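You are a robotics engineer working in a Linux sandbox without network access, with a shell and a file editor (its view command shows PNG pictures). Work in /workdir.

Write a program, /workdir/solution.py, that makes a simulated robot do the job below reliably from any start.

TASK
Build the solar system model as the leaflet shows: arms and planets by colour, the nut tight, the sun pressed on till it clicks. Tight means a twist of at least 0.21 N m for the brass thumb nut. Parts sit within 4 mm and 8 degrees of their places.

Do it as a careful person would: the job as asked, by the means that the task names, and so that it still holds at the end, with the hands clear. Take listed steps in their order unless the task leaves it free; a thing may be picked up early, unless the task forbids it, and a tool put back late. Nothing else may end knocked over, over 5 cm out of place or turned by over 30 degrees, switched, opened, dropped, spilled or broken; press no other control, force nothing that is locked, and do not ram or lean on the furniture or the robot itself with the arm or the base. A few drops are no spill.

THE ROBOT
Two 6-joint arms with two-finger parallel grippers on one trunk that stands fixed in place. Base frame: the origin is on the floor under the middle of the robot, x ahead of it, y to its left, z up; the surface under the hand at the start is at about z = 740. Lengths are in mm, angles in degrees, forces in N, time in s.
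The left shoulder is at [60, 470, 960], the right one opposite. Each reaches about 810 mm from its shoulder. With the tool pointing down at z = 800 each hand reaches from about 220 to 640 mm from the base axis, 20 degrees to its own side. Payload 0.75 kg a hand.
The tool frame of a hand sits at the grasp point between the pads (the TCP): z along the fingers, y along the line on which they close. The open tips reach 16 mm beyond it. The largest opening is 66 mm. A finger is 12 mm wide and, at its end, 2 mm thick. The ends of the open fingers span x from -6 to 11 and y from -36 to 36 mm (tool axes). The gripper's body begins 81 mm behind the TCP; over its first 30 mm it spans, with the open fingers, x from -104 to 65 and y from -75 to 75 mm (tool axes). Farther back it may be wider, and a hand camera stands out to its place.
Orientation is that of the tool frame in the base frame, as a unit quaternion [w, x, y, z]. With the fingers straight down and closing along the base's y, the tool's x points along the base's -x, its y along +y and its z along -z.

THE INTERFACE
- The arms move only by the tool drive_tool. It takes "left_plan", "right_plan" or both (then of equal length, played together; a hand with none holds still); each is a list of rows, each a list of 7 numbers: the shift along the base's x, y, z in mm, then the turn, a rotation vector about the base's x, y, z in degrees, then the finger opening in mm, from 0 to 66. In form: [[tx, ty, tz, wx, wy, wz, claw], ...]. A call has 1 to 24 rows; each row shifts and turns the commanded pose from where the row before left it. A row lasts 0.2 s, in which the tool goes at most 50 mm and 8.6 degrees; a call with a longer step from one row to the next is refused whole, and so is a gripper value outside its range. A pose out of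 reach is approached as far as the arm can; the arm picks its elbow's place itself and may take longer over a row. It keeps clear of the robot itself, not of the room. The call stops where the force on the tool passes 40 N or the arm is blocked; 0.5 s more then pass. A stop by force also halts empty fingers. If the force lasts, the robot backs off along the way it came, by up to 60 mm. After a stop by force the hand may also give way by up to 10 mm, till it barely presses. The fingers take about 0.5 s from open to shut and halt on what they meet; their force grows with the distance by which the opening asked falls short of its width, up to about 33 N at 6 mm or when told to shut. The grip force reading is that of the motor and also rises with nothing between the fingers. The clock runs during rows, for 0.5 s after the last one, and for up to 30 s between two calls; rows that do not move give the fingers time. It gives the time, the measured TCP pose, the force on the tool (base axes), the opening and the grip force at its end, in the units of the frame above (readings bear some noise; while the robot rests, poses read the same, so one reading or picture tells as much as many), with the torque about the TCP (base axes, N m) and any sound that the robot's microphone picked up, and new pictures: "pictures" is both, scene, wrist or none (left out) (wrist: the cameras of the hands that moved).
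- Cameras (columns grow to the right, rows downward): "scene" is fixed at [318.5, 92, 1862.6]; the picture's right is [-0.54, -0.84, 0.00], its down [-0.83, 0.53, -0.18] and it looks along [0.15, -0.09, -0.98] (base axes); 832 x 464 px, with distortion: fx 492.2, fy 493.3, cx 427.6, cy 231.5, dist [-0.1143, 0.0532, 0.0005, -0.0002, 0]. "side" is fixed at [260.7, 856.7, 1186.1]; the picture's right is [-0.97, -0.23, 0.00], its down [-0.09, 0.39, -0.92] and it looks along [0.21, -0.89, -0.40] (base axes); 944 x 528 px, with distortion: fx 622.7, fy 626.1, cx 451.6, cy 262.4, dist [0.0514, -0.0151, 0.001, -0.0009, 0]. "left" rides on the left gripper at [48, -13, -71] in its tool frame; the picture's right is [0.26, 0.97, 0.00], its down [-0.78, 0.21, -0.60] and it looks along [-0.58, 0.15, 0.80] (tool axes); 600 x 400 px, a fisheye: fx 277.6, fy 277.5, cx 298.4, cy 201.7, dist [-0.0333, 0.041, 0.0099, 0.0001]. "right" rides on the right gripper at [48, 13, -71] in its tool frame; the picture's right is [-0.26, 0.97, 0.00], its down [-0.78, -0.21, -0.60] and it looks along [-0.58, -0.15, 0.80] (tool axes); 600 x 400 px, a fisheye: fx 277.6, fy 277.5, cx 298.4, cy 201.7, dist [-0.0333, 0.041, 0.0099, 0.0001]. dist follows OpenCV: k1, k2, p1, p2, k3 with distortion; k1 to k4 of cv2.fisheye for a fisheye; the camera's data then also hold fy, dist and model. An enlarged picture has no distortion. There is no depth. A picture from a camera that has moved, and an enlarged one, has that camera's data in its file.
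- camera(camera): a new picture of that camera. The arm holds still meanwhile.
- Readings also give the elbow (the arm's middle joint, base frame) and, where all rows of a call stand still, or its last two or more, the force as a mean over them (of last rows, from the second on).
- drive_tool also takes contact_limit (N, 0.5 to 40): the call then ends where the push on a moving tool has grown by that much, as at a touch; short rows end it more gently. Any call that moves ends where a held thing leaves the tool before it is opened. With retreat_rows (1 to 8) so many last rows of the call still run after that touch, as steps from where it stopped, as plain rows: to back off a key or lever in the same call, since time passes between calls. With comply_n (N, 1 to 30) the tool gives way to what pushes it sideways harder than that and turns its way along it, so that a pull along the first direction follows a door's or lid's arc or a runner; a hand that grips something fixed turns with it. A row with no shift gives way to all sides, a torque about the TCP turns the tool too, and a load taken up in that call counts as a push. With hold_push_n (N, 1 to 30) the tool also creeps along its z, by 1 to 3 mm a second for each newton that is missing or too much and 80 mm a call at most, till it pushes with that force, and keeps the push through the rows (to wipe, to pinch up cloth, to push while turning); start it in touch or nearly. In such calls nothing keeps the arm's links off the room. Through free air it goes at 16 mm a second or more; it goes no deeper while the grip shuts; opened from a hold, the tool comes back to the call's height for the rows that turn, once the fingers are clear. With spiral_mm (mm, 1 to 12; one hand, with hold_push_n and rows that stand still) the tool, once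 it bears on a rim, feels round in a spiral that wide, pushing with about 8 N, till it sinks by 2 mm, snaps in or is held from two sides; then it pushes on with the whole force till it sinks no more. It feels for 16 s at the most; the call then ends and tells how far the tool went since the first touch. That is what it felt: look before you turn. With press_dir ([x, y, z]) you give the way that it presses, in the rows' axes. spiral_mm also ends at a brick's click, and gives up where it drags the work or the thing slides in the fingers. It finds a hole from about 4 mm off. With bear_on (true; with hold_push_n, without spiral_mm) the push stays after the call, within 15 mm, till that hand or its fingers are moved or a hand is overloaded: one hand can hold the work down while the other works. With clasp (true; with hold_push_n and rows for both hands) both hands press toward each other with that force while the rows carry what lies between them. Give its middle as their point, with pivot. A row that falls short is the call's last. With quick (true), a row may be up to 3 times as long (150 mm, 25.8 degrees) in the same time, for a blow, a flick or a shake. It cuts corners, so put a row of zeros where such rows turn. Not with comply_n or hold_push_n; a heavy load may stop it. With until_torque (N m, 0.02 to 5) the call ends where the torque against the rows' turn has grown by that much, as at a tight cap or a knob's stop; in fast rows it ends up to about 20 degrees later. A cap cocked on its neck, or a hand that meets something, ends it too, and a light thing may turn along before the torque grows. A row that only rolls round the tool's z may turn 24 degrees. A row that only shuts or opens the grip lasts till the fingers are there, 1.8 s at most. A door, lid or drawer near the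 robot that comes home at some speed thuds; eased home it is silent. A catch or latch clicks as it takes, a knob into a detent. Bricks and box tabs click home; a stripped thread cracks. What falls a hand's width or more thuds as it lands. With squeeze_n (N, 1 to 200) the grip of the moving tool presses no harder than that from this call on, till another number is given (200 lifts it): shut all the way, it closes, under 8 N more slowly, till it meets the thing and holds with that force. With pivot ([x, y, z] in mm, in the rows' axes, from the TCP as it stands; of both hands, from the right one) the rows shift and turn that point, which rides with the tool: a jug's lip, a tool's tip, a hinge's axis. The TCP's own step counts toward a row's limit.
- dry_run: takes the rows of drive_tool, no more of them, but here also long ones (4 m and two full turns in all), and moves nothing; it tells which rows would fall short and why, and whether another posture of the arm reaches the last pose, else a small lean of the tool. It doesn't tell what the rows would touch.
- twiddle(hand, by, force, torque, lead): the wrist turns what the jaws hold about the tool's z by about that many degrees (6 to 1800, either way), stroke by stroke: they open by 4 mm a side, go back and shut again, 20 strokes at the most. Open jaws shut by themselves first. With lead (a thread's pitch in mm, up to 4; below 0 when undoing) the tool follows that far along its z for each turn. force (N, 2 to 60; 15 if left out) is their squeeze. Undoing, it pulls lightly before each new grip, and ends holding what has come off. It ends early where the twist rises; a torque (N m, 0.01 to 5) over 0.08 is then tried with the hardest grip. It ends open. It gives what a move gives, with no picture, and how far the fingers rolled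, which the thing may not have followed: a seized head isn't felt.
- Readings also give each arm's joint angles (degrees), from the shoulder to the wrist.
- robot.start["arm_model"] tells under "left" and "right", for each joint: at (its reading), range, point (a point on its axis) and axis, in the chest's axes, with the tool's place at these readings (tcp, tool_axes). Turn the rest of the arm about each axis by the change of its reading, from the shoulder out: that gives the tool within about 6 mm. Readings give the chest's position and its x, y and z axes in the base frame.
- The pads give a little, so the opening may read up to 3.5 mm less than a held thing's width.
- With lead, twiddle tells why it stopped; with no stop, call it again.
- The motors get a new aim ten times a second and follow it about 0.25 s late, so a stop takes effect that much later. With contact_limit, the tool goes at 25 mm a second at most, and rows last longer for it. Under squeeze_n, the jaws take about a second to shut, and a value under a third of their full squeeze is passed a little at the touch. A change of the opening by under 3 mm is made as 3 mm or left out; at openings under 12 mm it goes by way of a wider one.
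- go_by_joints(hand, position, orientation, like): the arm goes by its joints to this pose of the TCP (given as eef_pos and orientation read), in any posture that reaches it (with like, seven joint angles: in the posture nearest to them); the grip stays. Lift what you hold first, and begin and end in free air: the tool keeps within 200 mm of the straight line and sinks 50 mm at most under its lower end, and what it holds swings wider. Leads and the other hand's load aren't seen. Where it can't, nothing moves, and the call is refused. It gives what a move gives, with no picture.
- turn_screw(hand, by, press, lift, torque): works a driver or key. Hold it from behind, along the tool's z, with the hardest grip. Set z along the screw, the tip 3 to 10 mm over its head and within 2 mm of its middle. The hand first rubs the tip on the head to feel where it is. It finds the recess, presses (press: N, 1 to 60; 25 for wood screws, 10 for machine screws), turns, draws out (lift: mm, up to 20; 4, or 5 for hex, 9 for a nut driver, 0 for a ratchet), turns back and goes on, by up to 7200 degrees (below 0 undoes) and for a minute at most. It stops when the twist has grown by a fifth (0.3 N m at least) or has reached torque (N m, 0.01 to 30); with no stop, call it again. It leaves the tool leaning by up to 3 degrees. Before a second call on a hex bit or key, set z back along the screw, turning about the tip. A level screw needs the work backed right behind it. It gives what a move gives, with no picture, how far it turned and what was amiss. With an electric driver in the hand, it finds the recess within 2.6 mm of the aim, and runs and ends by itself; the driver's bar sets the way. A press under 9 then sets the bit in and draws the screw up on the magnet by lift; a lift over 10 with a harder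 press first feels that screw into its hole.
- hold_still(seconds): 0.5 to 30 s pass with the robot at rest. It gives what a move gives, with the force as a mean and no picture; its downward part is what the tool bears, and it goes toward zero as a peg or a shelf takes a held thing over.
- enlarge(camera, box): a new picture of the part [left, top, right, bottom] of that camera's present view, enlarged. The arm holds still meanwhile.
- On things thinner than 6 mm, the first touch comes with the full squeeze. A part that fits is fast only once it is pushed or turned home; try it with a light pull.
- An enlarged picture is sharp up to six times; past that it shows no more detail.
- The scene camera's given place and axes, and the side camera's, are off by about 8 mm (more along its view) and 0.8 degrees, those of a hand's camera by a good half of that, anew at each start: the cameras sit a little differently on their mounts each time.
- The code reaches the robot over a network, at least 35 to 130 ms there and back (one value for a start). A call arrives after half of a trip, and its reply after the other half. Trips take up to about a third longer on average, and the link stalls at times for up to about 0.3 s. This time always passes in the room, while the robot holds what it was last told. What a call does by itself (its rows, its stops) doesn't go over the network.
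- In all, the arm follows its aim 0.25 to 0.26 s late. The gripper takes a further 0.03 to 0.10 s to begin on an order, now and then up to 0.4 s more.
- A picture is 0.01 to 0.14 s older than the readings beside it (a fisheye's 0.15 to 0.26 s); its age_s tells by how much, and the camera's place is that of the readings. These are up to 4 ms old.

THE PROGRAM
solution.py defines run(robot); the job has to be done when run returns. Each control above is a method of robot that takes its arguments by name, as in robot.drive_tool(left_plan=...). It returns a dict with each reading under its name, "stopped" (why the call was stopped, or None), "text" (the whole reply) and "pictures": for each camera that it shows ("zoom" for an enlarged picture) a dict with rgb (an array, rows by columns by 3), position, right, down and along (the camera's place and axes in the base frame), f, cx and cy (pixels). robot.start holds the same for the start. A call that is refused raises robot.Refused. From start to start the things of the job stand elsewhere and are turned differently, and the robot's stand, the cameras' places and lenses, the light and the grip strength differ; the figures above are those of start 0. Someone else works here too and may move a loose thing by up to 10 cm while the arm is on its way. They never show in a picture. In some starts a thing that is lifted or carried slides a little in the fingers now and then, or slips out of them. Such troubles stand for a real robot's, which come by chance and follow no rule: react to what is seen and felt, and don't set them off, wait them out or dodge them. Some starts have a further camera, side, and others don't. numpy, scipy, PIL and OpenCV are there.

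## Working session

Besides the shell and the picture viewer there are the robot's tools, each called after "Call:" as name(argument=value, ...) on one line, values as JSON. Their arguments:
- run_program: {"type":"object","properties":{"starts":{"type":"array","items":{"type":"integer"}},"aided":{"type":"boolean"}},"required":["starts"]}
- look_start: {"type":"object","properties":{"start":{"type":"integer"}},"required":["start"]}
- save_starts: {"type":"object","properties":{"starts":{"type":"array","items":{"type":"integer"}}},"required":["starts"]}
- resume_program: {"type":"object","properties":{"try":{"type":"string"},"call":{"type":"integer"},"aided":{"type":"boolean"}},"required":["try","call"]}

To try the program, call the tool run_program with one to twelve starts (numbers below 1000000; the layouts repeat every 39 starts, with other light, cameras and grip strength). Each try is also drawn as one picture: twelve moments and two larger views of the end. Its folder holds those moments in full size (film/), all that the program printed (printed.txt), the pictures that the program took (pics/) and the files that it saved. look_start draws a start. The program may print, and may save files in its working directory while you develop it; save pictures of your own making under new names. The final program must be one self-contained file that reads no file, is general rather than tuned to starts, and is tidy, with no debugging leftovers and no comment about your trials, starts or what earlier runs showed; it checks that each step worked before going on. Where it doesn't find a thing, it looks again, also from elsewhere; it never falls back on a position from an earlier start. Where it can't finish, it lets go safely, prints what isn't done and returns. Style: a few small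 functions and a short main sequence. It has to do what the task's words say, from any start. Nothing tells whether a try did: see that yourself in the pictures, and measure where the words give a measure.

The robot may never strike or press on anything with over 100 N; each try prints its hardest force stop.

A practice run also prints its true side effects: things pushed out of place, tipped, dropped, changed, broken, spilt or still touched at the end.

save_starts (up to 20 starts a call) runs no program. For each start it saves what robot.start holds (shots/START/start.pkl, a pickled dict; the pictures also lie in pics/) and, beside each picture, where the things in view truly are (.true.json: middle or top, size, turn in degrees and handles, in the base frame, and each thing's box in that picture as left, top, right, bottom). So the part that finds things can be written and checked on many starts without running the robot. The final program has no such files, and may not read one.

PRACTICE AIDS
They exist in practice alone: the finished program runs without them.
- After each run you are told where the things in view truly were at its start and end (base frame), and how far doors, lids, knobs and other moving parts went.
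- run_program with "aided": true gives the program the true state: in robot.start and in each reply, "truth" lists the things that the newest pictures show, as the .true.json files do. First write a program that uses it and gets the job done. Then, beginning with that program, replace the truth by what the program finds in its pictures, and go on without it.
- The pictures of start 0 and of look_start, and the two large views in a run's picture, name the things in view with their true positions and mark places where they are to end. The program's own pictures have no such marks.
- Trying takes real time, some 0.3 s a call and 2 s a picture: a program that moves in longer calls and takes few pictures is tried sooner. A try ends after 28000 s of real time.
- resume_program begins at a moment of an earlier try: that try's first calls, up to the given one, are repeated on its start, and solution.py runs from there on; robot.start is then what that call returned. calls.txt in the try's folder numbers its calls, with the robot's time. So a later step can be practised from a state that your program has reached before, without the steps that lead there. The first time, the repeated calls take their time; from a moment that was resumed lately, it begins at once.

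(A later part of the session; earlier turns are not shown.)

```bash
cd /workdir; cat src/g_bench.py src/h_plan.py src/i_look.py
```

```text
# ---------------------------------------------------------------- the robot at its table
CLUTTER = TABLE + 75  # whatever lies loose on the table or the boards stays below this level


class Bench:
    """The robot with its two hands, and all that is known of the parts on the table."""

    def __init__(self, robot):
        self.robot, self.readings = robot, robot.start
        self.hands = [Hand(self, name) for name in SIDE]
        self.parts = make_parts()
        self.base, self.edge, self.space, self.snags = self.parts['base'], None, None, []

    def call(self, control, **arguments):
        reply = getattr(self.robot, control)(**arguments)
        if 'left_eef_pos' in reply:
            self.readings = reply
        return reply

    def solids(self, *but):
        return [s for part in self.parts.values() if part not in but and part.local is not None for s in placed(part.solids, part.T)]

    def loose(self):
        return [part for part in self.parts.values() if part.on and not part.carrier and part.local is not None]

    def model(self):
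        """The base and the parts that are seated on it."""
        return [part for part in self.parts.values() if part is self.base or part.carrier is part.on]

    def walls(self):
        """The robot's own stand, and the back of the table, where the leaflet leans."""
        return [box([-300, -700, 0], [155, 700, 840], 'black'),
                box([0, -700, -50], [300, 700, 280], 'unknown', pose([self.edge + 430, 0, TABLE], rot(30 * Y)))]

    def room(self, hand, more=()):
        """All that a hand has to keep clear of on its way."""
        clutter = box([self.edge, -700, 0], [1000, 700, CLUTTER], 'unknown')
        return Room(self.solids(hand.held) + self.walls() + hand.other.solids() + [clutter, *more])

    def on_table(self, places):
        return (places[:, 0] > self.edge - 30) & (places[:, 0] < self.edge + 450) & (np.abs(places[:, 1]) < 640)


# ---------------------------------------------------------------- planning ways
MARGIN = 22.


def clearance(hand, room, T, q, far=MARGIN):
    """How far the hand, with what it holds, keeps from the room's solids at a tool pose."""
    points, radii = hand.skin(T, q, hand.held.grasp.width if hand.held else hand.opening)
    if hand.held:
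        points, radii = np.vstack([points, at(T @ hand.held.local, hand.held.skin)]), np.r_[radii, np.ones(len(hand.held.skin))]
    return room.clearance(points, radii, far)


def way_is_free(hand, room, stations, ends):
    """Whether a way through joint readings keeps the margin, which may shrink toward the clearances at its two ends."""
    way = [stations[0]]
    for a, b in zip(stations, stations[1:]):
        way += list(np.linspace(a, b, int(np.abs(b - a) @ [10, 10, 8, 3, 3, 2] / 35) + 2)[1:])
    for i in RANDOM.permutation(len(way)):
        needed = min(MARGIN, *(end - 2 + np.abs(way[i] - way[k]) @ [1.5, 1.5, 1, .3, .3, .2] for end, k in zip(ends, (0, -1))))
        if clearance(hand, room, hand.true_at(way[i]), way[i]) < needed:
            return False
    return True


def find_way(hand, goal):
    """The shortest of many ways that back off, cross over and come in to the goal's joint readings, if any is free."""
    room, start = hand.bench.room(hand), hand.joints()
    ends, legs = [clearance(hand, room, hand.true_at(q), q) for q in (start, goal)], []
    for q in (start, goal):
        backs = [hand.solve(hand.true_at(q) @ pose(-back * Z)) for back in (50, 110)]
        legs.append([q - [0, lift, 0, 0, 0, 0] for lift in (0, 3, 7, 12, 20)] + [back for back in backs if strain(back) < np.inf])
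    ways = [[start, a, b, goal] for a in legs[0] for b in legs[1]]
    for way in ways * 3:
        via = (way[1] + way[2]) / 2 + RANDOM.normal(0, 1, 6) * [14, 10, 20, 15, 15, 30] + [0, -12, 12, 0, 0, 0]
        ways += [[*way[:2], via, *way[2:]]] * bool(np.isfinite(strain(via)))
    ways.sort(key=lambda way: np.linalg.norm(np.diff(way, axis=0) * [1, 1, 1, .4, .4, .3], axis=1).sum())
    return next((way[1:] for way in ways if way_is_free(hand, room, way, ends)), None)


def travel(hand, T, rest=0):
    """Takes the hand to about the pose T by a free way; the other hand is parked where it bars all ways."""
    way = find_way(hand, hand.solve(T))
    if way is None and not hand.other.held:
        park(hand.other)
        way = find_way(hand, hand.solve(T))
    if way is None or hand.swing(way, rest=rest)['stopped']:
        raise Trouble(f'the {hand.name} hand has no free way')


def park(hand):
    """Takes a hand out of the other's way and out of the view from above."""
    goal = hand.solve(pose([230, -480 * hand.side, 1060], facing(180 - 20 * hand.side)))
    if np.abs(goal - hand.joints()).max() > 5:
        way = find_way(hand, goal)
        if way is None or hand.swing(way)['stopped']:
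            raise Trouble(f'the {hand.name} hand cannot get out of the way')


def vantage(hand, points, hiders, wish, span=(170, 280), margin=MARGIN, avoid=(), n=2500):
    """A tool pose from which the hand's camera sees the points. wish gives the cost of lines of sight and postures."""
    target, room = points.mean(0), hand.bench.room(hand, avoid)
    R, distance = random_axes(n, 75), RANDOM.uniform(*span, (n, 1))
    off_axis = RANDOM.uniform(np.clip(np.linalg.norm(points - target, axis=1).max() / distance, .28, .7), .8)
    sights = np.einsum('nij,nj->ni', R, np.cos(off_axis) * Z - np.sin(off_axis) * unit(hand.mount[:3, 3] * [1, 1, 0]))
    eyes = target - distance * sights
    tools = poses(eyes - R @ hand.mount[:3, 3], R)
    q = hand.solve(tools)
    costs = strain(q) + wish(sights, q) + distance[:, 0] / 150 + np.abs(q - hand.joints()).max(1) / 250
    best, least = None, np.inf
    for i in np.argsort(costs)[:500]:
        if costs[i] < least and clearance(hand, room, tools[i], q[i], margin) >= margin:
            depth = cast(hiders + hand.gripper(tools[i], hand.opening)[:2], eyes[i], unit(points - eyes[i]))[1]
            cost = costs[i] + 4 * np.mean(depth < np.linalg.norm(points - eyes[i], axis=1))
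            best, least = (tools[i], cost) if cost < least else (best, least)
    if best is None:
        raise Trouble(f'the {hand.name} hand finds no place to look from')
    return best


# ---------------------------------------------------------------- planning grasps
Grasp = namedtuple('Grasp', 'G point width cost')  # the tool's pose in the part's frame, and the point between the pads
Hold = namedtuple('Hold', 'cost hand grasp T opening')  # a grasp that works with the part at pose T
PASSING = 2.  # the cost of passing a part from hand to hand


def grasps(hand, part, more=False):
    """Random grasps at the part's handles in which the fingers touch it nowhere else."""
    own = Room(part.solids)
    for i in range(700 * (more or not part.grasps)):
        handle = part.handles[i % len(part.handles)]
        point, depth = handle.start + RANDOM.random() * (handle.end - handle.start), RANDOM.uniform(*handle.depths)
        y = unit(RANDOM.normal(size=3) * handle.closing)
        R = axes(np.cross(y, np.cross(RANDOM.normal(0, handle.lean, 3) - Z, y)), y) @ rot(-90 * Z)
        G = pose(point - R @ [.17 * depth * (part.kind != 'nut') + .3, 0, depth], R)
        if own.clearance(at(G, hand.points + (handle.width + 3) * hand.travel), hand.radii[:len(hand.points)], 3) > .9:
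            part.grasps.append(Grasp(G, point, handle.width, handle.cost + (depth - handle.depths[0]) / 6))
    return part.grasps


def holds(hand, choices, places, extra, room, plays, floor):
    """For each grasp, the hold at the best of the part's places at which the hand gets to it and away again.
    extra is the cost of each place, plays are the gaps beside the part to try, floor gives the fingers' lowest level."""
    tools = places[None] @ np.array([grasp.G for grasp in choices])[:, None]
    q = hand.solve(tools)
    costs = strain(q) + strain(hand.solve(pose(80 * Z) @ tools)) + strain(hand.solve(tools @ pose(-90 * Z)))
    costs = costs / 3 + extra + (angle(tools[..., :3, 2], -Z) / 45) ** 2
    found = []
    for grasp, cost, tool, joints in zip(choices, costs, tools, q):
        best = Hold(np.inf, hand, grasp, None, None)
        for k, play in [(k, play) for k in np.argsort(cost + RANDOM.random(len(cost)) / 4)[:3] for play in plays]:
            opening, tight = min(grasp.width + 2 * play, OPEN), .12 * (plays[0] - play)
            if cost[k] + tight < best.cost - .2:
                points, radii = hand.skin(tool[k], joints[k], opening)
                spare = (points[:, 2] - 2 * np.minimum(radii, 10)).min() - floor(grasp)
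                gap = min(room.clearance(points - back * tool[k][:3, 2], radii, 8) for back in (0, 15, 40)) if spare > .3 else 0
                total = cost[k] + tight + 3 / max(gap, .1) + .5 / (max(spare, 0) + .5) + grasp.cost
                best = Hold(total, hand, grasp, places[k], opening) if gap > .8 and total < best.cost else best
        found.append(best)
    return found


def pick_holds(hand, part, choices):
    """The holds by which a hand can take a part from where it rests. An arm may be gripped a little askew."""
    skin, bench = at(part.T, part.skin), hand.bench
    skews = np.array([0, -12, 12, -24, 24] if part.kind == 'arm' else [0])
    places = np.array([part.T @ pose(part.middle) @ turn(skew * X) @ pose(-part.middle) for skew in skews])

    def floor(grasp):
        return skin[np.linalg.norm((skin - at(part.T, grasp.point))[:, :2], axis=1) < 8 + grasp.width / 2, 2].min() - .5

    return holds(hand, choices, places, np.abs(skews) / 8, Room(bench.solids(part) + bench.walls() + bench.snags), (9, 5), floor)


def seat_holds(hand, part, choices, short=0.):
    """The holds by which a hand can bring a part to its seat, or so much short of it, and let go of it there."""
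    places = np.array([part.goal @ pose(short * Z, rot(way * Z)) for way in ([0] if part.kind == 'arm' else range(0, 360, 15))])
    room = Room(hand.bench.solids(part) + hand.bench.walls())
    found = holds(hand, choices, places, 0., room, (5, 3), lambda grasp: TABLE + 12)
    return [hold._replace(cost=hold.cost + (norm(hold.grasp.point[:2]) / 22) ** 2) for hold in found]


def hands_apart(a, b):
    """How far two grippers at the same part keep from each other, also while either comes or goes."""
    gaps = []
    for mover, holder in ((a, b), (b, a)):
        room, hand = Room(holder.hand.gripper(holder.grasp.G, holder.grasp.width)), mover.hand
        points = hand.points + min(mover.grasp.width + 12, OPEN) * hand.travel
        for back in (0, 25):
            gaps.append(room.clearance(at(mover.grasp.G, points - back * Z), hand.radii[:len(points)], 10))
            if gaps[-1] < 3:
                return gaps[-1]
    return min(gaps)


def meeting(give, take, n=6000):
    """A pose of the part in the air at which both hands can hold it, or None."""
    bench, R = give.hand.bench, random_axes(n, 70)
    tools = poses(RANDOM.uniform([bench.edge + 70, -150, 880], [bench.edge + 260, 150, 960], (n, 3)), R)
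    places, costs = tools @ inv(give.grasp.G), (tools[:, 2, 3] - 880) / 100
    for hold in (give, take):
        for back in (0, 60):
            costs = costs + strain(hold.hand.solve(places @ hold.grasp.G @ pose(-back * Z))) / 2
        costs = costs + (angle((places @ hold.grasp.G)[:, :3, 2], -Z) / 60) ** 4
    fixed = bench.solids(*(hand.held for hand in bench.hands)) + bench.walls()
    for i in np.argsort(costs)[:40]:
        if costs[i] < 5 and all(clear_of(hold, places[i], Room(fixed), MARGIN + 3) for hold in (give, take)) and \
                clear_of(take, places[i], Room(give.hand.solids(tools[i], give.grasp.width)[-3:]), 15):
            return places[i]


def clear_of(hold, T, room, margin):
    tool = T @ hold.grasp.G
    return room.clearance(*hold.hand.skin(tool, hold.hand.solve(tool), hold.opening), margin) >= margin


def best_pair(gives, takes, limit):
    """The cheapest two holds, below a cost, by which one hand can pass the part to the other."""
    gives, takes = ([hold for hold in found if hold.cost < limit] for found in (gives, takes))
    pairs = sorted(((a.cost + b.cost, a, b) for a in gives for b in takes), key=lambda pair: pair[0])
    best = (limit, None, None)
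    for cost, a, b in [pairs[int(i)] for i in np.unique(np.geomspace(1, len(pairs) + .5, 4000).astype(int)) - 1] if pairs else []:
        if cost < best[0] - .8:
            gap = hands_apart(a, b)
            if gap >= 3 and cost + 8 / gap < best[0] - .1 and meeting(a, b) is not None:
                best = (cost + 8 / gap, a, b)
    return best


def plan(bench, part):
    """The hold by which to pick a part up so that it can be seated, by the same hand or after passing it to the other."""
    picks, seats, known = {hand: [] for hand in bench.hands}, {hand: [] for hand in bench.hands}, 0
    for good_enough in (7, 9, 11, 13, 16, 20, 40):
        choices = grasps(bench.hands[0], part, known > 0)[known:]
        known += len(choices)
        for hand in bench.hands:
            picks[hand] += pick_holds(hand, part, choices)
            seats[hand] += seat_holds(hand, part, choices)
        best = min(((a.cost + b.cost - a.grasp.cost, a, b) for hand in bench.hands for a, b in zip(picks[hand], seats[hand])),
                   key=lambda way: way[0])
        for hand in bench.hands:
            cost, a, b = best_pair(picks[hand], seats[hand.other], min(best[0] - PASSING, 30))
            best = (cost + PASSING, a, b) if a else best
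        if best[0] < good_enough:
            note('PLAN', part.name, known, best[0], *map(brief, best[1:]))
            return best[1]
    raise Trouble(f'no hand can bring the {part.name} to its place')


def present_hold(hand):
    part = hand.held
    return Hold(0., hand, part.grasp._replace(G=inv(part.local)), part.T, part.grasp.width + 12)


def onward(hand):
    """The hold by which to seat the held part: the present grasp, or one of the other hand."""
    part, now = hand.held, present_hold(hand)
    best = min((seat_holds(hand, part, [now.grasp], short)[0] for short in (0, 5)), key=lambda hold: hold.cost)
    best = best_pair([now], seat_holds(hand.other, part, grasps(hand.other, part)), min(best.cost - 2 * PASSING, 30))[2] or best
    if best.cost == np.inf:
        raise Trouble(f'the {part.name} cannot be seated as it is held')
    note('ONWARD', brief(best))
    return best


# ---------------------------------------------------------------- looking
def table_edge(view):
    """How far ahead the table begins: where the picture changes most from the floor's colour to a brighter one."""
    x, y = np.meshgrid(np.arange(170., 400), np.arange(-450., 450, 15))
    pixels = view.pixels(np.stack([x, y, 0 * x + TABLE], -1))
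    blue = np.log(sample(view.rgb, pixels)[..., 2] + 6)
    rise = (blue[:, 8:] - blue[:, :-8]) * BELIEF[PAINT['floor'], view.cell(pixels[:, :-8])] * view.inside(pixels[:, 8:])
    return x[0, 4:-4][rise.mean(0).argmax()]


def free_space(view, edge):
    """Places on the table, each with its distance from the two boards and from the table's rim."""
    places = np.stack(np.meshgrid(edge + np.arange(-5., 440, 10), np.arange(-750., 750, 10), [TABLE]), -1)[:, :, 0]
    pixels = view.pixels(places)
    table, wood = (BELIEF[PAINT[paint], view.cell(pixels)] * view.inside(pixels) for paint in ('table', 'wood'))
    free = np.zeros(table.shape, np.uint8)
    for shown, value in ((table > .5, 1), (wood > np.maximum(table, .5), 0)):
        patches = cv2.findContours(shown.view(np.uint8), cv2.RETR_EXTERNAL, cv2.CHAIN_APPROX_SIMPLE)[0]
        large = [patch for patch in patches if cv2.contourArea(patch) > 150]
        for patch in [np.vstack(large)] if value else large:
            cv2.fillConvexPoly(free, cv2.convexHull(patch), value)
    free[:, [0, -1]] = free[[0, -1]] = 0
    return places.reshape(-1, 3), 10 * cv2.distanceTransform(free, cv2.DIST_L2, 5).ravel() - 5


def overview(bench):
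    """Parks both hands and takes enlarged views of the table from above."""
    for hand in bench.hands:
        park(hand)
    picture, tiles = bench.call('camera', camera='scene')['pictures']['scene'], []
    whole = View(picture)
    bench.edge = bench.edge or table_edge(whole)
    for y in (-10, 310, -330):
        middle = whole.pixels([bench.edge + 210, y, TABLE])
        frame = np.clip([middle - 140, middle + 140], 0, whole.size - 1).astype(int)
        zoom = bench.call('enlarge', camera='scene', box=frame.ravel().tolist())['pictures']['zoom']
        tiles.append(View(zoom, tiles[0].cast if tiles else np.zeros(2)))
    bench.space = free_space(View(picture, tiles[0].cast), bench.edge)
    return tiles


def find_from_above(bench, tiles, part):
    """Notes where the part shows best in the overview; returns the score."""
    model = [s for other in bench.parts.values() if other.carrier or other is bench.base and other is not part
             for s in placed(other.solids, other.T)]
    T, score = max((find([tile], part, bench.on_table, model) for tile in tiles), key=lambda found: found[1])
    part.put(T)
    return score


def upright(T):
    return pose([*T[:2, 3], TABLE], rot(bearing(T[:3, 0]) * Z))


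def find_base(view, base, hiders=()):
    """The base's pose from one view of all of it, and the share of its outline that is seen."""
    navy = np.argwhere(BELIEF[PAINT['navy']][view.cells[::3, ::3]] > .5)[:, ::-1] * 3
    places = view.on_level(navy, TABLE + 18)
    if len(places) < 50:
        return None, 0.
    middles = RANDOM.choice(places, 1500) + 62 * unit(RANDOM.normal(size=(1500, 3)) * [1, 1, 0])
    middle = middles[(np.abs(cdist(middles, RANDOM.choice(places, 1500)) - 63) < 16).sum(1).argmax()]
    guesses = upright(pose(middle)) @ base.spins
    T = fit([view], base.solids[:2], guesses[0], spread([8, 8, .1], .1), hiders, reaches([view], guesses[0], 10))[0]
    guesses = upright(T) @ base.spins
    T = guesses[glance([view], base, guesses).argmax()]
    T, _, share, _ = fit([view], base.solids, T, spread([3, 3, .1], [.1, .1, 4]), hiders, reaches([view], T, 4))
    return upright(T), share


def sight_base(view, base, reach):
    """The base's pose as a view shows it, its covariance and the share of its outline seen."""
    hiders = []
    T = slide(view, base.solids, base.T, hiders, reach)[0] if reach > 4 else base.T
    return fit([view], base.solids, T, spread(10, 4), hiders, (14, 10, 7, 4, 3))[:3]


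def calibrate(hand):
    """Looks at the base in many postures, and finds the arm's flaws from where it shows."""
    base = hand.bench.base
    for _ in range(24):
        known = np.array([sighting[0].joints for sighting in hand.sightings] or [hand.joints() + 90])
        rough = len(hand.sightings) < 2

        def wish(sights, q):
            return 2 * (angle(sights, -Z) > 58) - cdist(q * [4, 3, 2, 1, 1, .6], known * [4, 3, 2, 1, 1, .6]).min(1) / 25

        travel(hand, vantage(hand, at(base.T, base.core), [], wish, (190, 380), 90 if rough else 45), rest=3)
        view = hand.picture(at(base.T, 30 * Z), 135 if rough else 100)
        T, covariance, share = sight_base(view, base, 60 if rough else 20)
        note('calibrate', hand.name, share, gap_between(base.T, T))
        if share > .45:
            hand.cast = view.cast
            hand.sightings.append((view, inv(view.T) @ T, base.T, np.linalg.inv(np.linalg.cholesky(covariance + spread(.2, .08)))))
            misfits = hand.find_flaws()
            if len(misfits) >= 12:
                note('misfits', misfits)
                return
    raise Trouble(f'the {hand.name} camera does not make out the base')


def look(hand, part, earlier=(), T=None, span=(170, 280)):
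    """A view of a part from a side that differs from those of the earlier views."""
    bench, T = hand.bench, part.T if T is None else T
    points = at(T, part.core)
    lines = [unit(points.mean(0) - view.T[:3, 3]) for view in earlier]

    def wish(sights, q):
        along = np.abs(sights @ T[:3, 0]) if part.kind == 'arm' else 0
        return ((angle(sights, -Z) - 42) / 22) ** 2 + along + sum(2.5 * np.exp(-(angle(sights, line) / 40) ** 2) for line in lines)

    travel(hand, vantage(hand, points, bench.solids(part) + hand.other.solids(), wish, span), rest=3)
    return hand.picture(at(T, part.middle), part.size + 22)


def locate_base(bench):
    """Makes out the base's pose afresh, with a free hand's camera or else from above."""
    base, views = bench.base, []
    hand = min(bench.hands, key=lambda hand: 1000 * bool(hand.held) + norm(hand.T[:3, 3] - base.centre))
    hand.opening = OPEN
    for count in range(6):
        if count == 3:
            T, share = find_base(overview(bench)[0], base)
            base.put(T if share > .3 else base.T)
        views.append(look(hand, base, views, span=(220, 330)))
        T, share = find_base(views[-1], base)
        note('locate base', share, None if T is None else gap_between(base.T, T))
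        if share > .5:
            return base.put(T)
    raise Trouble('the base is not to be seen')


def locate(bench, part):
    """Makes out a loose part's pose with the camera of the nearer hand. Returns the views that show it."""
    hand, views = min(bench.hands, key=lambda hand: norm(shoulder(hand.name) - part.centre)), []
    hiders, centre, hand.opening = bench.solids(part), part.centre, OPEN
    for count in range(1, 5):
        views.append(look(hand, part, views))
        if count > 1:
            T, score = find(views[-3:], part, lambda places: np.linalg.norm(places - centre, axis=1) < part.size + 45, hiders)
            note('locate', part.name, count, score, None if T is None else gap_between(part.T, T))
            if score > .2:
                part.put(T)
            if score > .5 - .08 * count:
                return views[-3:]
    raise Trouble(f'the {part.name} is not where it was')
```

```bash
cd /workdir; cat src/j_skills.py src/k_site.py src/m_main.py; cat x1.py x5.py; cat lg st
```

```text
# ---------------------------------------------------------------- handling
def above_clutter(hand, T, way):
    """The tool pose, moved back along a direction, at which the hand and what it holds are above the clutter."""
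    lowest = min([at(T, 16 * Z)[2] - 8] + [at(T @ part.local, part.skin)[:, 2].min() for part in [hand.held] if part])
    length = max((CLUTTER + MARGIN - lowest) / way[2], 40)
    return next((pose(k * way) @ T for k in np.linspace(length, 25, 8) if strain(hand.solve(pose(k * way) @ T)) < np.inf), T)


def withdraw(hand):
    """Draws the open hand back along its fingers."""
    T = hand.T
    hand.line_to(T @ pose(-18 * Z), within=4, tries=2, mm=9)
    hand.line_to(above_clutter(hand, T, -T[:3, 2]), within=8, tries=2)


def take(hand, part, grasp):
    """Shuts the fingers on a part, which they centre, and checks by their gap that they hold it."""
    T = part.T
    hand.set_opening(0)
    gap = hand.reads('finger_gap')
    note('gap', gap, grasp.width, gap_between(hand.T, T @ grasp.G))
    if not -5 < gap - grasp.width < 2.5:
        hand.set_opening(grasp.width + 14)
        raise snag(hand, 'fingers met something') if gap > grasp.width else Trouble(f'the {hand.name} hand missed the {part.name}')
    hand.held, part.grasp = part, grasp
    off = at(inv(hand.T) @ T, grasp.point) - at(inv(grasp.G), grasp.point)
    part.put(hand.T @ pose(off * [1, 0, 1]) @ inv(grasp.G), hand)


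def close_in(hand, T):
    """Brings the open fingers along their length to a pose, unless they meet something on the way."""
    hand.line_to(T @ pose(-13 * Z), within=1.5, tries=3, weights=(1, 1, .6, .5, .5, .5))
    hand.line_to(T, tries=1, mm=5)
    note('close in', hand.miss(T))
    if norm(hand.miss(T)[:3]) > 7:
        raise snag(hand, 'fingers met something')
    hand.line_to(T, within=1.3, tries=3, mm=5, weights=(1, 1, 1, .4, .4, .4))


def snag(hand, what):
    """Notes that something unseen may stand at the fingertips."""
    hand.bench.snags += [ball(5, 0, 'unknown').moved(hand.T @ pose([3, s * hand.opening / 2, 14])) for s in (-1, 1)]
    return Trouble(f'the {hand.name} {what}')


def pick(part, hold, views):
    """Takes a part from where it rests, after a last look from close by, and lifts it."""
    hand, G = hold.hand, inv(part.T) @ hold.T @ hold.grasp.G
    hand.opening = hold.opening
    park(hand.other)
    travel(hand, above_clutter(hand, part.T @ G, -(part.T @ G)[:3, 2]))
    hand.line_to(part.T @ G @ pose(-30 * Z), within=2, rest=2)
    view = hand.picture(at(part.T, hold.grasp.point), min(part.size + 15, 55))
    T, _, score = refine([view] + views[-2:], part, part.T, about_middle(part, part.T, 3, 3), hand.bench.solids(part), 3.)
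    note('last look', score, overlap([view], part, T), gap_between(part.T, T))
    part.put(T)
    close_in(hand, T @ G)
    take(hand, part, hold.grasp)
    start = hand.T
    hand.line_to(pose(22 * Z) @ start, within=4, tries=2, mm=8)
    hand.line_to(above_clutter(hand, start, Z), within=8, tries=2, mm=20)


def let_go(hand, play):
    part, hand.held = hand.held, None
    if part.carrier is hand:
        part.put(part.T)
    hand.set_opening(hand.reads('finger_gap') + 2 * play + 1)


def watch(hand, goal):
    """Puts the other hand where its camera sees, from the side, the held part and the place that it is to go to."""
    bench, part, other = hand.bench, hand.held, hand.other
    near, other.opening = part.core[np.linalg.norm(part.core - part.foot, axis=1) < 45], OPEN
    points, across = np.vstack([at(part.T, near), at(goal, near[::3]) + 4 * Z]), hand.T[:3, 1]

    def wish(sights, q):
        return ((angle(sights, -Z) - 65) / 20) ** 2 + (np.abs(sights @ across) - .7) ** 2 * 4

    final = goal @ inv(part.local)
    avoid = [s for back in (0, 70) for s in hand.solids(final @ pose(-back * Z), part.grasp.width + 12)]
    travel(other, vantage(other, points, bench.solids(part, part.on) + hand.solids(), wish, (150, 330), avoid=avoid), rest=3)


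def in_hand(hand, part, mm, degrees):
    """Covariance of a held part's pose: it may have slid and turned between the pads."""
    J, R = np.eye(6), block_diag(hand.T[:3, :3], hand.T[:3, :3])
    J[:3, 3:] = np.radians(np.cross(np.eye(3), part.T[:3, :3] @ part.grasp.point))
    tilt = degrees if part.kind in ('ball', 'sun') else degrees / 2
    return J @ R @ spread([mm, mm / 2, mm], [tilt, degrees, tilt]) @ R.T @ J.T


def measure(hand):
    """Makes out the held part and what it goes on with both cameras. Returns the pose of the latter."""
    bench, part = hand.bench, hand.held
    on, middle = part.on, at(part.T, part.foot)
    views = [h.picture(middle, 60 if on is bench.base else 48) for h in (hand, hand.other)]
    for view in views:
        view.hiders = view.hiders + bench.solids(on, part)
    T, _, share, views = fit(views, on.solids, on.T, spread([3, 3, 1.5], [.3, .3, 2]), placed(part.solids, part.T), reaches(views, part.T, 4))
    for view in views:
        view.slack = .15
    held, _, score = refine(views, part, part.T, in_hand(hand, part, 2, 4), placed(on.solids, T), 3.)
    note('measure', share, gap_between(on.T, T), score, gap_between(part.T, held))
    part.put(held, hand)
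    if on is bench.base and share > .4:
        on.put(upright(T))
    return T


def hand_over(giver, hold):
    """Passes the held part to the other hand."""
    part, taker, G = giver.held, hold.hand, hold.grasp.G
    T = meeting(present_hold(giver), hold)
    if T is None:
        raise Trouble(f'the hands find no place to pass the {part.name}')
    taker.opening = min(hold.grasp.width + 14, OPEN)
    travel(giver, T @ inv(part.local))
    giver.line_to(T @ inv(part.local), within=5)
    travel(taker, part.T @ G @ pose(-70 * Z))
    taker.line_to(part.T @ G @ pose(-35 * Z), within=2, rest=2)
    views = [h.picture(at(part.T, hold.grasp.point), min(part.size + 15, 55)) for h in (taker, giver)]
    T, _, score = refine(views, part, part.T, about_middle(part, part.T, 3, 4), (), 3.)
    note('handover look', score, gap_between(part.T, T))
    part.put(T, giver)
    close_in(taker, T @ G)
    take(taker, part, hold.grasp)
    let_go(giver, 6)
    giver.line_to(giver.T @ pose(-20 * Z), within=4, tries=2, mm=9)
    giver.line_to(giver.T @ pose(-60 * Z), within=8, tries=1)


def tool_for(part, goal, lift):
    """The tool pose that holds the part so high over its goal; a round part keeps the way that it is turned."""
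    if part.kind != 'arm':
        goal = goal @ turn(rotvec(inv(goal) @ part.T) * Z)
    return pose(lift * Z) @ goal @ inv(part.local)


def bring(hold):
    """Carries the held part to a little above its seat, where the other hand's camera watches it."""
    hand, part = hold.hand, hold.hand.held
    park(hand.other)
    tool = pose((part.stroke + 11) * Z) @ hold.T @ inv(part.local)
    travel(hand, above_clutter(hand, tool, Z))
    hand.line_to(above_clutter(hand, tool, Z), within=5, tries=2)
    hand.line_to(tool, within=2, tries=2)
    watch(hand, hold.T)


def height(part, goal):
    return (at(part.T, part.foot) - at(goal, part.foot))[2]


def insert(hand, force, enough):
    """Lowers the held part on to its seat until it has gone down far enough; where it bears on a rim it tries again."""
    part = hand.held
    for attempt in range(7):
        goal = measure(hand) @ part.seat
        miss = hand.line_to(tool_for(part, goal, part.stroke + 3), within=.9, tries=5, point=at(part.local, part.foot),
                            weights=(1, 1, .35, .3, .3, .3))
        note('hover', miss, gap_between(part.T, tool_for(part, goal, part.stroke) @ part.local))
        hand.along([pose((part.stroke - 6 - height(part, goal)) * Z) @ hand.T], mm=2)
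        note('entry', gap_between(part.T, tool_for(part, goal, part.stroke) @ part.local))
        for feel in range(3):
            left = height(part, goal) - part.stroke + enough
            if feel or attempt > 1 and left > enough - 2:
                hand.push(force, .6, spiral_mm=1 if feel else 3)
            hand.push(force, .6 + max(left, 0) / 11)
            sunk = part.stroke - height(part, goal)
            note('pushed', sunk, gap_between(part.T, tool_for(part, goal, 0) @ part.local))
            if sunk > enough - 5:
                return
            if sunk < 12:
                break
        hand.line_to(pose((sunk + 7) * Z) @ hand.T, within=3, tries=2, mm=6, rest=2)
    raise Trouble(f'the {part.name} does not go on to its seat')


def check_seat(hand, part):
    """Makes sure by eye that the part sits in its place."""
    bench = hand.bench
    views = [h.picture(at(part.goal, part.middle), min(part.size + 20, 70)) for h in bench.hands]
    for view in views:
        view.hiders = view.hiders + bench.solids(part.on, part)
    on, _, _, views = fit(views, part.on.solids, part.on.T, spread([3, 3, 1.5], [.3, .3, 2]), placed(part.solids, part.goal), reaches(views, part.goal, 4))
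    T, _, score = refine(views, part, on @ part.seat, about_middle(part, part.goal, 3, 3), placed(part.on.solids, on), 3.)
    note('CHECK', part.name, score, gap_between(on @ part.seat, T), gap_between(part.on.T, on))
    if part.on is bench.base:
        bench.base.put(upright(on))
    part.put(part.goal, part.on)


def seat(hold):
    hand, part = hold.hand, hold.hand.held
    bring(hold)
    insert(hand, 5, part.stroke)
    let_go(hand, (hold.opening - hold.grasp.width) / 2)
    withdraw(hand)
    check_seat(hand, part)


def install(bench, part):
    if not part.carrier:
        views = locate(bench, part)
        pick(part, plan(bench, part), views)
        save(bench, part.name + ' picked')
    while (hold := onward(part.carrier)).hand is not part.carrier:
        hand_over(part.carrier, hold)
    seat(hold)


# ---------------------------------------------------------------- making room for the model
PIN_RADII = np.array([SOCKET_RING + length - 12 for _, _, length, _ in PLANETS.values()])
SWEEP = np.maximum(PIN_RADII + [radius for *_, radius in PLANETS.values()], 95)


def gap_to_site(points, start, middles, yaws):
    """For each site of the base, how far points lie outside the finished model there and outside the base's way to it."""
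    offsets, ways = points[:, :2] - middles[:, None, :2], (start - middles)[:, None, :2]
    turns = np.degrees(np.arctan2(offsets[..., 1], offsets[..., 0])) - yaws[:, None]
    along = np.clip((offsets * ways).sum(-1) / ((ways ** 2).sum(-1) + 1), 0, 1)
    beside = np.linalg.norm(offsets - along[..., None] * ways, axis=-1) - 75
    return np.minimum(np.linalg.norm(offsets, axis=-1) - np.interp(turns, np.arange(0, 360, 45), SWEEP, period=360), beside)


def choose_site(bench):
    """A pose of the base on bare table at which the hands reach all its seats, and the loose parts that are in its way."""
    (places, space), start = bench.space, bench.base.T
    places = places[space > 92]
    middles, yaws = np.repeat(places, 24, 0), np.tile(np.arange(0, 360, 15), len(places))
    turns = np.radians(yaws[:, None] + np.arange(0, 360, 45))
    pins = middles[:, None, :2] + PIN_RADII[:, None] * np.stack([np.cos(turns), np.sin(turns)], -1)

    def beyond(hand, points, reach):
        return np.maximum(np.linalg.norm(points[..., :2] - shoulder(hand)[:2], axis=-1) - reach, 0)

    costs = (beyond('right', middles, 550) / 18) ** 2 + (beyond('left', middles, 570) / 50) ** 2
    costs += ((beyond('right', pins, 600) / 70) ** 2 + np.maximum(bench.edge + 20 - pins[..., 0], 0) / 90).sum(1)
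    costs += np.abs(wrap(yaws - bearing(start[:3, 0]))) / 200
    gaps = {part: gap_to_site(at(part.T, part.skin[:25]), start[:3, 3], middles, yaws).min(1) for part in bench.loose()}
    costs += sum((2 if part.kind == 'arm' else 1.2) * np.clip((40 - gap) / 20, 0, 1) for part, gap in gaps.items())
    best = costs.argmin()
    note('site', middles[best], yaws[best], costs[best], {part.name: int(gap[best]) for part, gap in gaps.items() if gap[best] < 50})
    return pose(middles[best], rot(yaws[best] * Z)), [part for part, gap in gaps.items() if gap[best] < 20]


def spare_holds(hand, part, choices, site):
    """The holds by which a hand can lay a part on bare table, away from the other parts and from the model's site."""
    bench, (places, space) = hand.bench, hand.bench.space
    others = np.vstack([at(other.T, other.skin[:40]) for other in bench.loose() + bench.model() if other is not part])
    gaps = gap_to_site(places, bench.base.T[:3, 3], site[None, :3, 3], np.array([bearing(site[:3, 0])]))[0]
    gaps = np.min([space + 15, gaps - 15, cdist(places[:, :2], others[:, :2]).min(1) - 10], 0) - part.size
    reach = np.linalg.norm(places - shoulder(hand.name), axis=1)
    costs = np.exp((35 - gaps) / 15) + np.exp((reach - 650) / 40) + np.exp((bench.edge + 90 - places[:, 0]) / 30)
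    spots = RANDOM.choice(np.argsort(costs)[:12], 150)
    R = Rotation.from_rotvec(RANDOM.uniform(0, 2 * np.pi, (150, 1)) * Z).as_matrix() @ RANDOM.choice([*part.rests, part.T[:3, :3]], 150)
    lowest = (R @ part.skin.T)[:, 2].min(1)
    lying = poses(places[spots] - R @ part.middle * [1, 1, 0] - lowest[:, None] * Z, R)
    return holds(hand, choices, lying, costs[spots], Room(bench.solids(part) + bench.walls()), (7,), lambda grasp: TABLE - 4)


def set_down(hand, site):
    """Lays the held part on a spare place of the table."""
    part = hand.held
    hold = spare_holds(hand, part, [present_hold(hand).grasp], site)[0]
    if hold.T is None:
        raise Trouble(f'there is no place to lay the {part.name} down')
    tool = hold.T @ hold.grasp.G
    park(hand.other)
    travel(hand, above_clutter(hand, tool, Z))
    hand.line_to(pose(12 * Z) @ tool, within=4, tries=2, mm=25)
    hand.line_to(pose(-2 * Z) @ tool, tries=1, mm=4)
    let_go(hand, 7)
    withdraw(hand)


def clear_away(bench, part, site):
    """Moves a loose part out of the model's way."""
    if not part.carrier:
        views, choices = locate(bench, part), grasps(bench.hands[0], part)
        ways = [(a.cost + b.cost, a) for hand in bench.hands
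                for a, b in zip(pick_holds(hand, part, choices), spare_holds(hand, part, choices, site))]
        cost, hold = min(ways, key=lambda way: way[0])
        if cost == np.inf:
            raise Trouble(f'no hand can take the {part.name} out of the way')
        pick(part, hold, views)
    set_down(part.carrier, site)
    locate(bench, part)


def drag_plan(bench, site):
    """The hand, the grasp at the post and the tool poses by which to take the base as far toward its site as one grip allows."""
    start, choices, ways = bench.base.T, grasps(bench.hands[0], bench.base), []
    step = gap_between(start, site)
    for hand in bench.hands:
        for share in (1, .6, .3, 0):
            stations = np.array([nudge(start, step * [k, k, 0, 0, 0, k * share]) for k in np.linspace(0, 1, 12)])
            tools = stations[None] @ np.array([grasp.G for grasp in choices])[:, None]
            q = hand.solve(np.concatenate([pose(70 * Z) @ tools[:, :1], tools], 1))
            costs = strain(q).max(1) + (angle(tools[:, 0, :3, 2], -Z) / 25) ** 2 + (1 - share) * abs(step[5]) / 25
            costs[np.abs(np.diff(q, axis=1)).max((1, 2)) > 45] = np.inf
            ways.append((costs.min(), hand, choices[costs.argmin()], tools[costs.argmin()]))
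    cost, *way = min(ways, key=lambda way: way[0])
    if cost == np.inf:
        raise Trouble('no hand reaches the base')
    return way


def drag_base(bench, site):
    """Slides the base to its site by its post, with most of its weight taken off the table."""
    base = bench.base
    for _ in range(5):
        step = gap_between(base.T, site)
        note('drag', step)
        if norm(step[:2]) < 12 and abs(step[5]) < 10:
            return
        hand, grasp, tools = drag_plan(bench, site)
        hand.opening = 30
        park(hand.other)
        travel(hand, pose(70 * Z) @ tools[0])
        hand.line_to(pose(60 * Z) @ tools[0])
        hand.line_to(tools[0], mm=15)
        take(hand, base, grasp)
        hand.lean(5 * Z)
        shift = pose(hand.T[:3, 3] - tools[0][:3, 3])
        hand.along([shift @ tool for tool in tools[1:]], mm=15)
        note('dragged', gap_between(base.T, site))
        hand.push(2, 1)
        let_go(hand, 11)
        base.put(upright(base.T))
        hand.line_to(pose(75 * Z) @ hand.T, within=8, tries=2, mm=15)
        locate_base(bench)
    raise Trouble('the base does not slide to its site')


# ---------------------------------------------------------------- the job
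INNER, OUTER = ['mars', 'earth', 'venus', 'mercury'], ['neptune', 'uranus', 'saturn', 'jupiter']
LEAFLET = [name + ' arm' for name in INNER + OUTER] + ['clamp disc', 'nut', 'sun'] + INNER + OUTER + ['ring']


def back_off(hand):
    """Gets a hand up and out of whatever it was doing."""
    if hand.held is hand.bench.base:
        let_go(hand, 11)
    if hand.held:
        hand.line_to(above_clutter(hand, hand.T, Z), within=8, tries=2, mm=12)
    elif hand.T[2, 3] < CLUTTER + 50 or hand.other.held:
        withdraw(hand)


def persist(bench, step, *arguments):
    """Does a step, and after any trouble gets the hands clear and tries it again."""
    for attempt in range(8):
        try:
            if attempt:
                for hand in sorted(bench.hands, key=lambda hand: bool(hand.held)):
                    back_off(hand)
                for hand in bench.hands:
                    if hand.held and attempt % 3 == 0:
                        set_down(hand, bench.base.T)
            return step(bench, *arguments)
        except Trouble as trouble:
            note('TROUBLE', trouble)
            last = trouble
    raise last
def experiment(b):
    for h in b.hands: h.swing([h.solve(parking(h))])
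    tiles=overview(b); note('edge',b.edge)
    T,share=find_base(tiles[1],b.base); b.base.put(T); note('base',share,T[:3,3],bearing(T[:3,0]))
    for p in b.parts.values():
        if p is not b.base:
            s=find_from_above(b,tiles,p); note(p.name,s,None if p.T is None else (p.centre,int(angle(p.T[:3,2],Z))))
    save(b,'survey')
    for h in b.hands:
        calibrate(h); travel(h,parking(h)); note(h.flaws.reshape(7,6))
    save(b,'cal')
    for p in b.parts.values():
        if p is not b.base and p.T is not None:
            try: locate(b,p); note(p.name,p.centre,int(angle(p.T[:3,2],Z)))
            except Trouble as e: note(e)
    save(b,'all')
ORDER=[n+' arm' for n in 'mars earth venus mercury neptune uranus saturn jupiter'.split()]+['clamp disc','nut','sun']+'mars earth venus mercury neptune uranus saturn jupiter ring'.split()
def experiment(b):
    if not resume(b):
        restore(b,'../012_start0/state_base.pkl'); park(b.hands[1])
    if b.space is None: overview(b)
    for n in ORDER[1:8]+ORDER[:1]:
        p=b.parts[n]
        if p.carrier is not p.on: b.snags=[]; persist(b,install,p); save(b,n)
#!/bin/bash
# lg [run] [grep -v pattern]
cd /workdir; d=$(ls -d runs/* | tail -1); [ -n "$1" ] && d=$(ls -d runs/*$1* | tail -1); echo $d
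grep -Ev "\] pic |^ +[~^]+$|^    |in run$|in experiment$${2:+|$2}" $d/log.txt | sed -E 's/^\[[0-9]+ c([0-9]+) t([0-9]+)\]/\2/; s/ +/ /g; s/\[ /[/g; s/-0\. /0 /g; s/([0-9])\. /\1 /g; s/array//g; s/File "solution.py", //' | cut -c1-${W:-230} | tail -${N:-200}
#!/usr/bin/env python3
import sys,glob,re
d=sorted(glob.glob(f'/workdir/runs/*{sys.argv[1] if len(sys.argv)>1 else ""}*'))[-1]
calls=[l.split() for l in open(d+'/calls.txt') if l[0].isdigit()]
L=open(d+'/log.txt').read().split('\n'); last=max(int(m.group(1)) for l in L if (m:=re.match(r'\[\d+ c(\d+)',l)))
out=[]
import pickle
sys.path.insert(0,'/workdir')
for l in L:
    m=re.match(r'\[\d+ c(\d+) t(\d+)\] STATE (\S+)',l)
    if m:
        t=pickle.load(open(f'{d}/state_{m.group(3)}.pkl','rb'))['time']
        out.append(f"{m.group(3)}:{min(calls[::-1],key=lambda c:abs(float(c[1])-t))[0]}")
print(d.split('/')[-1],' '.join(out))
```

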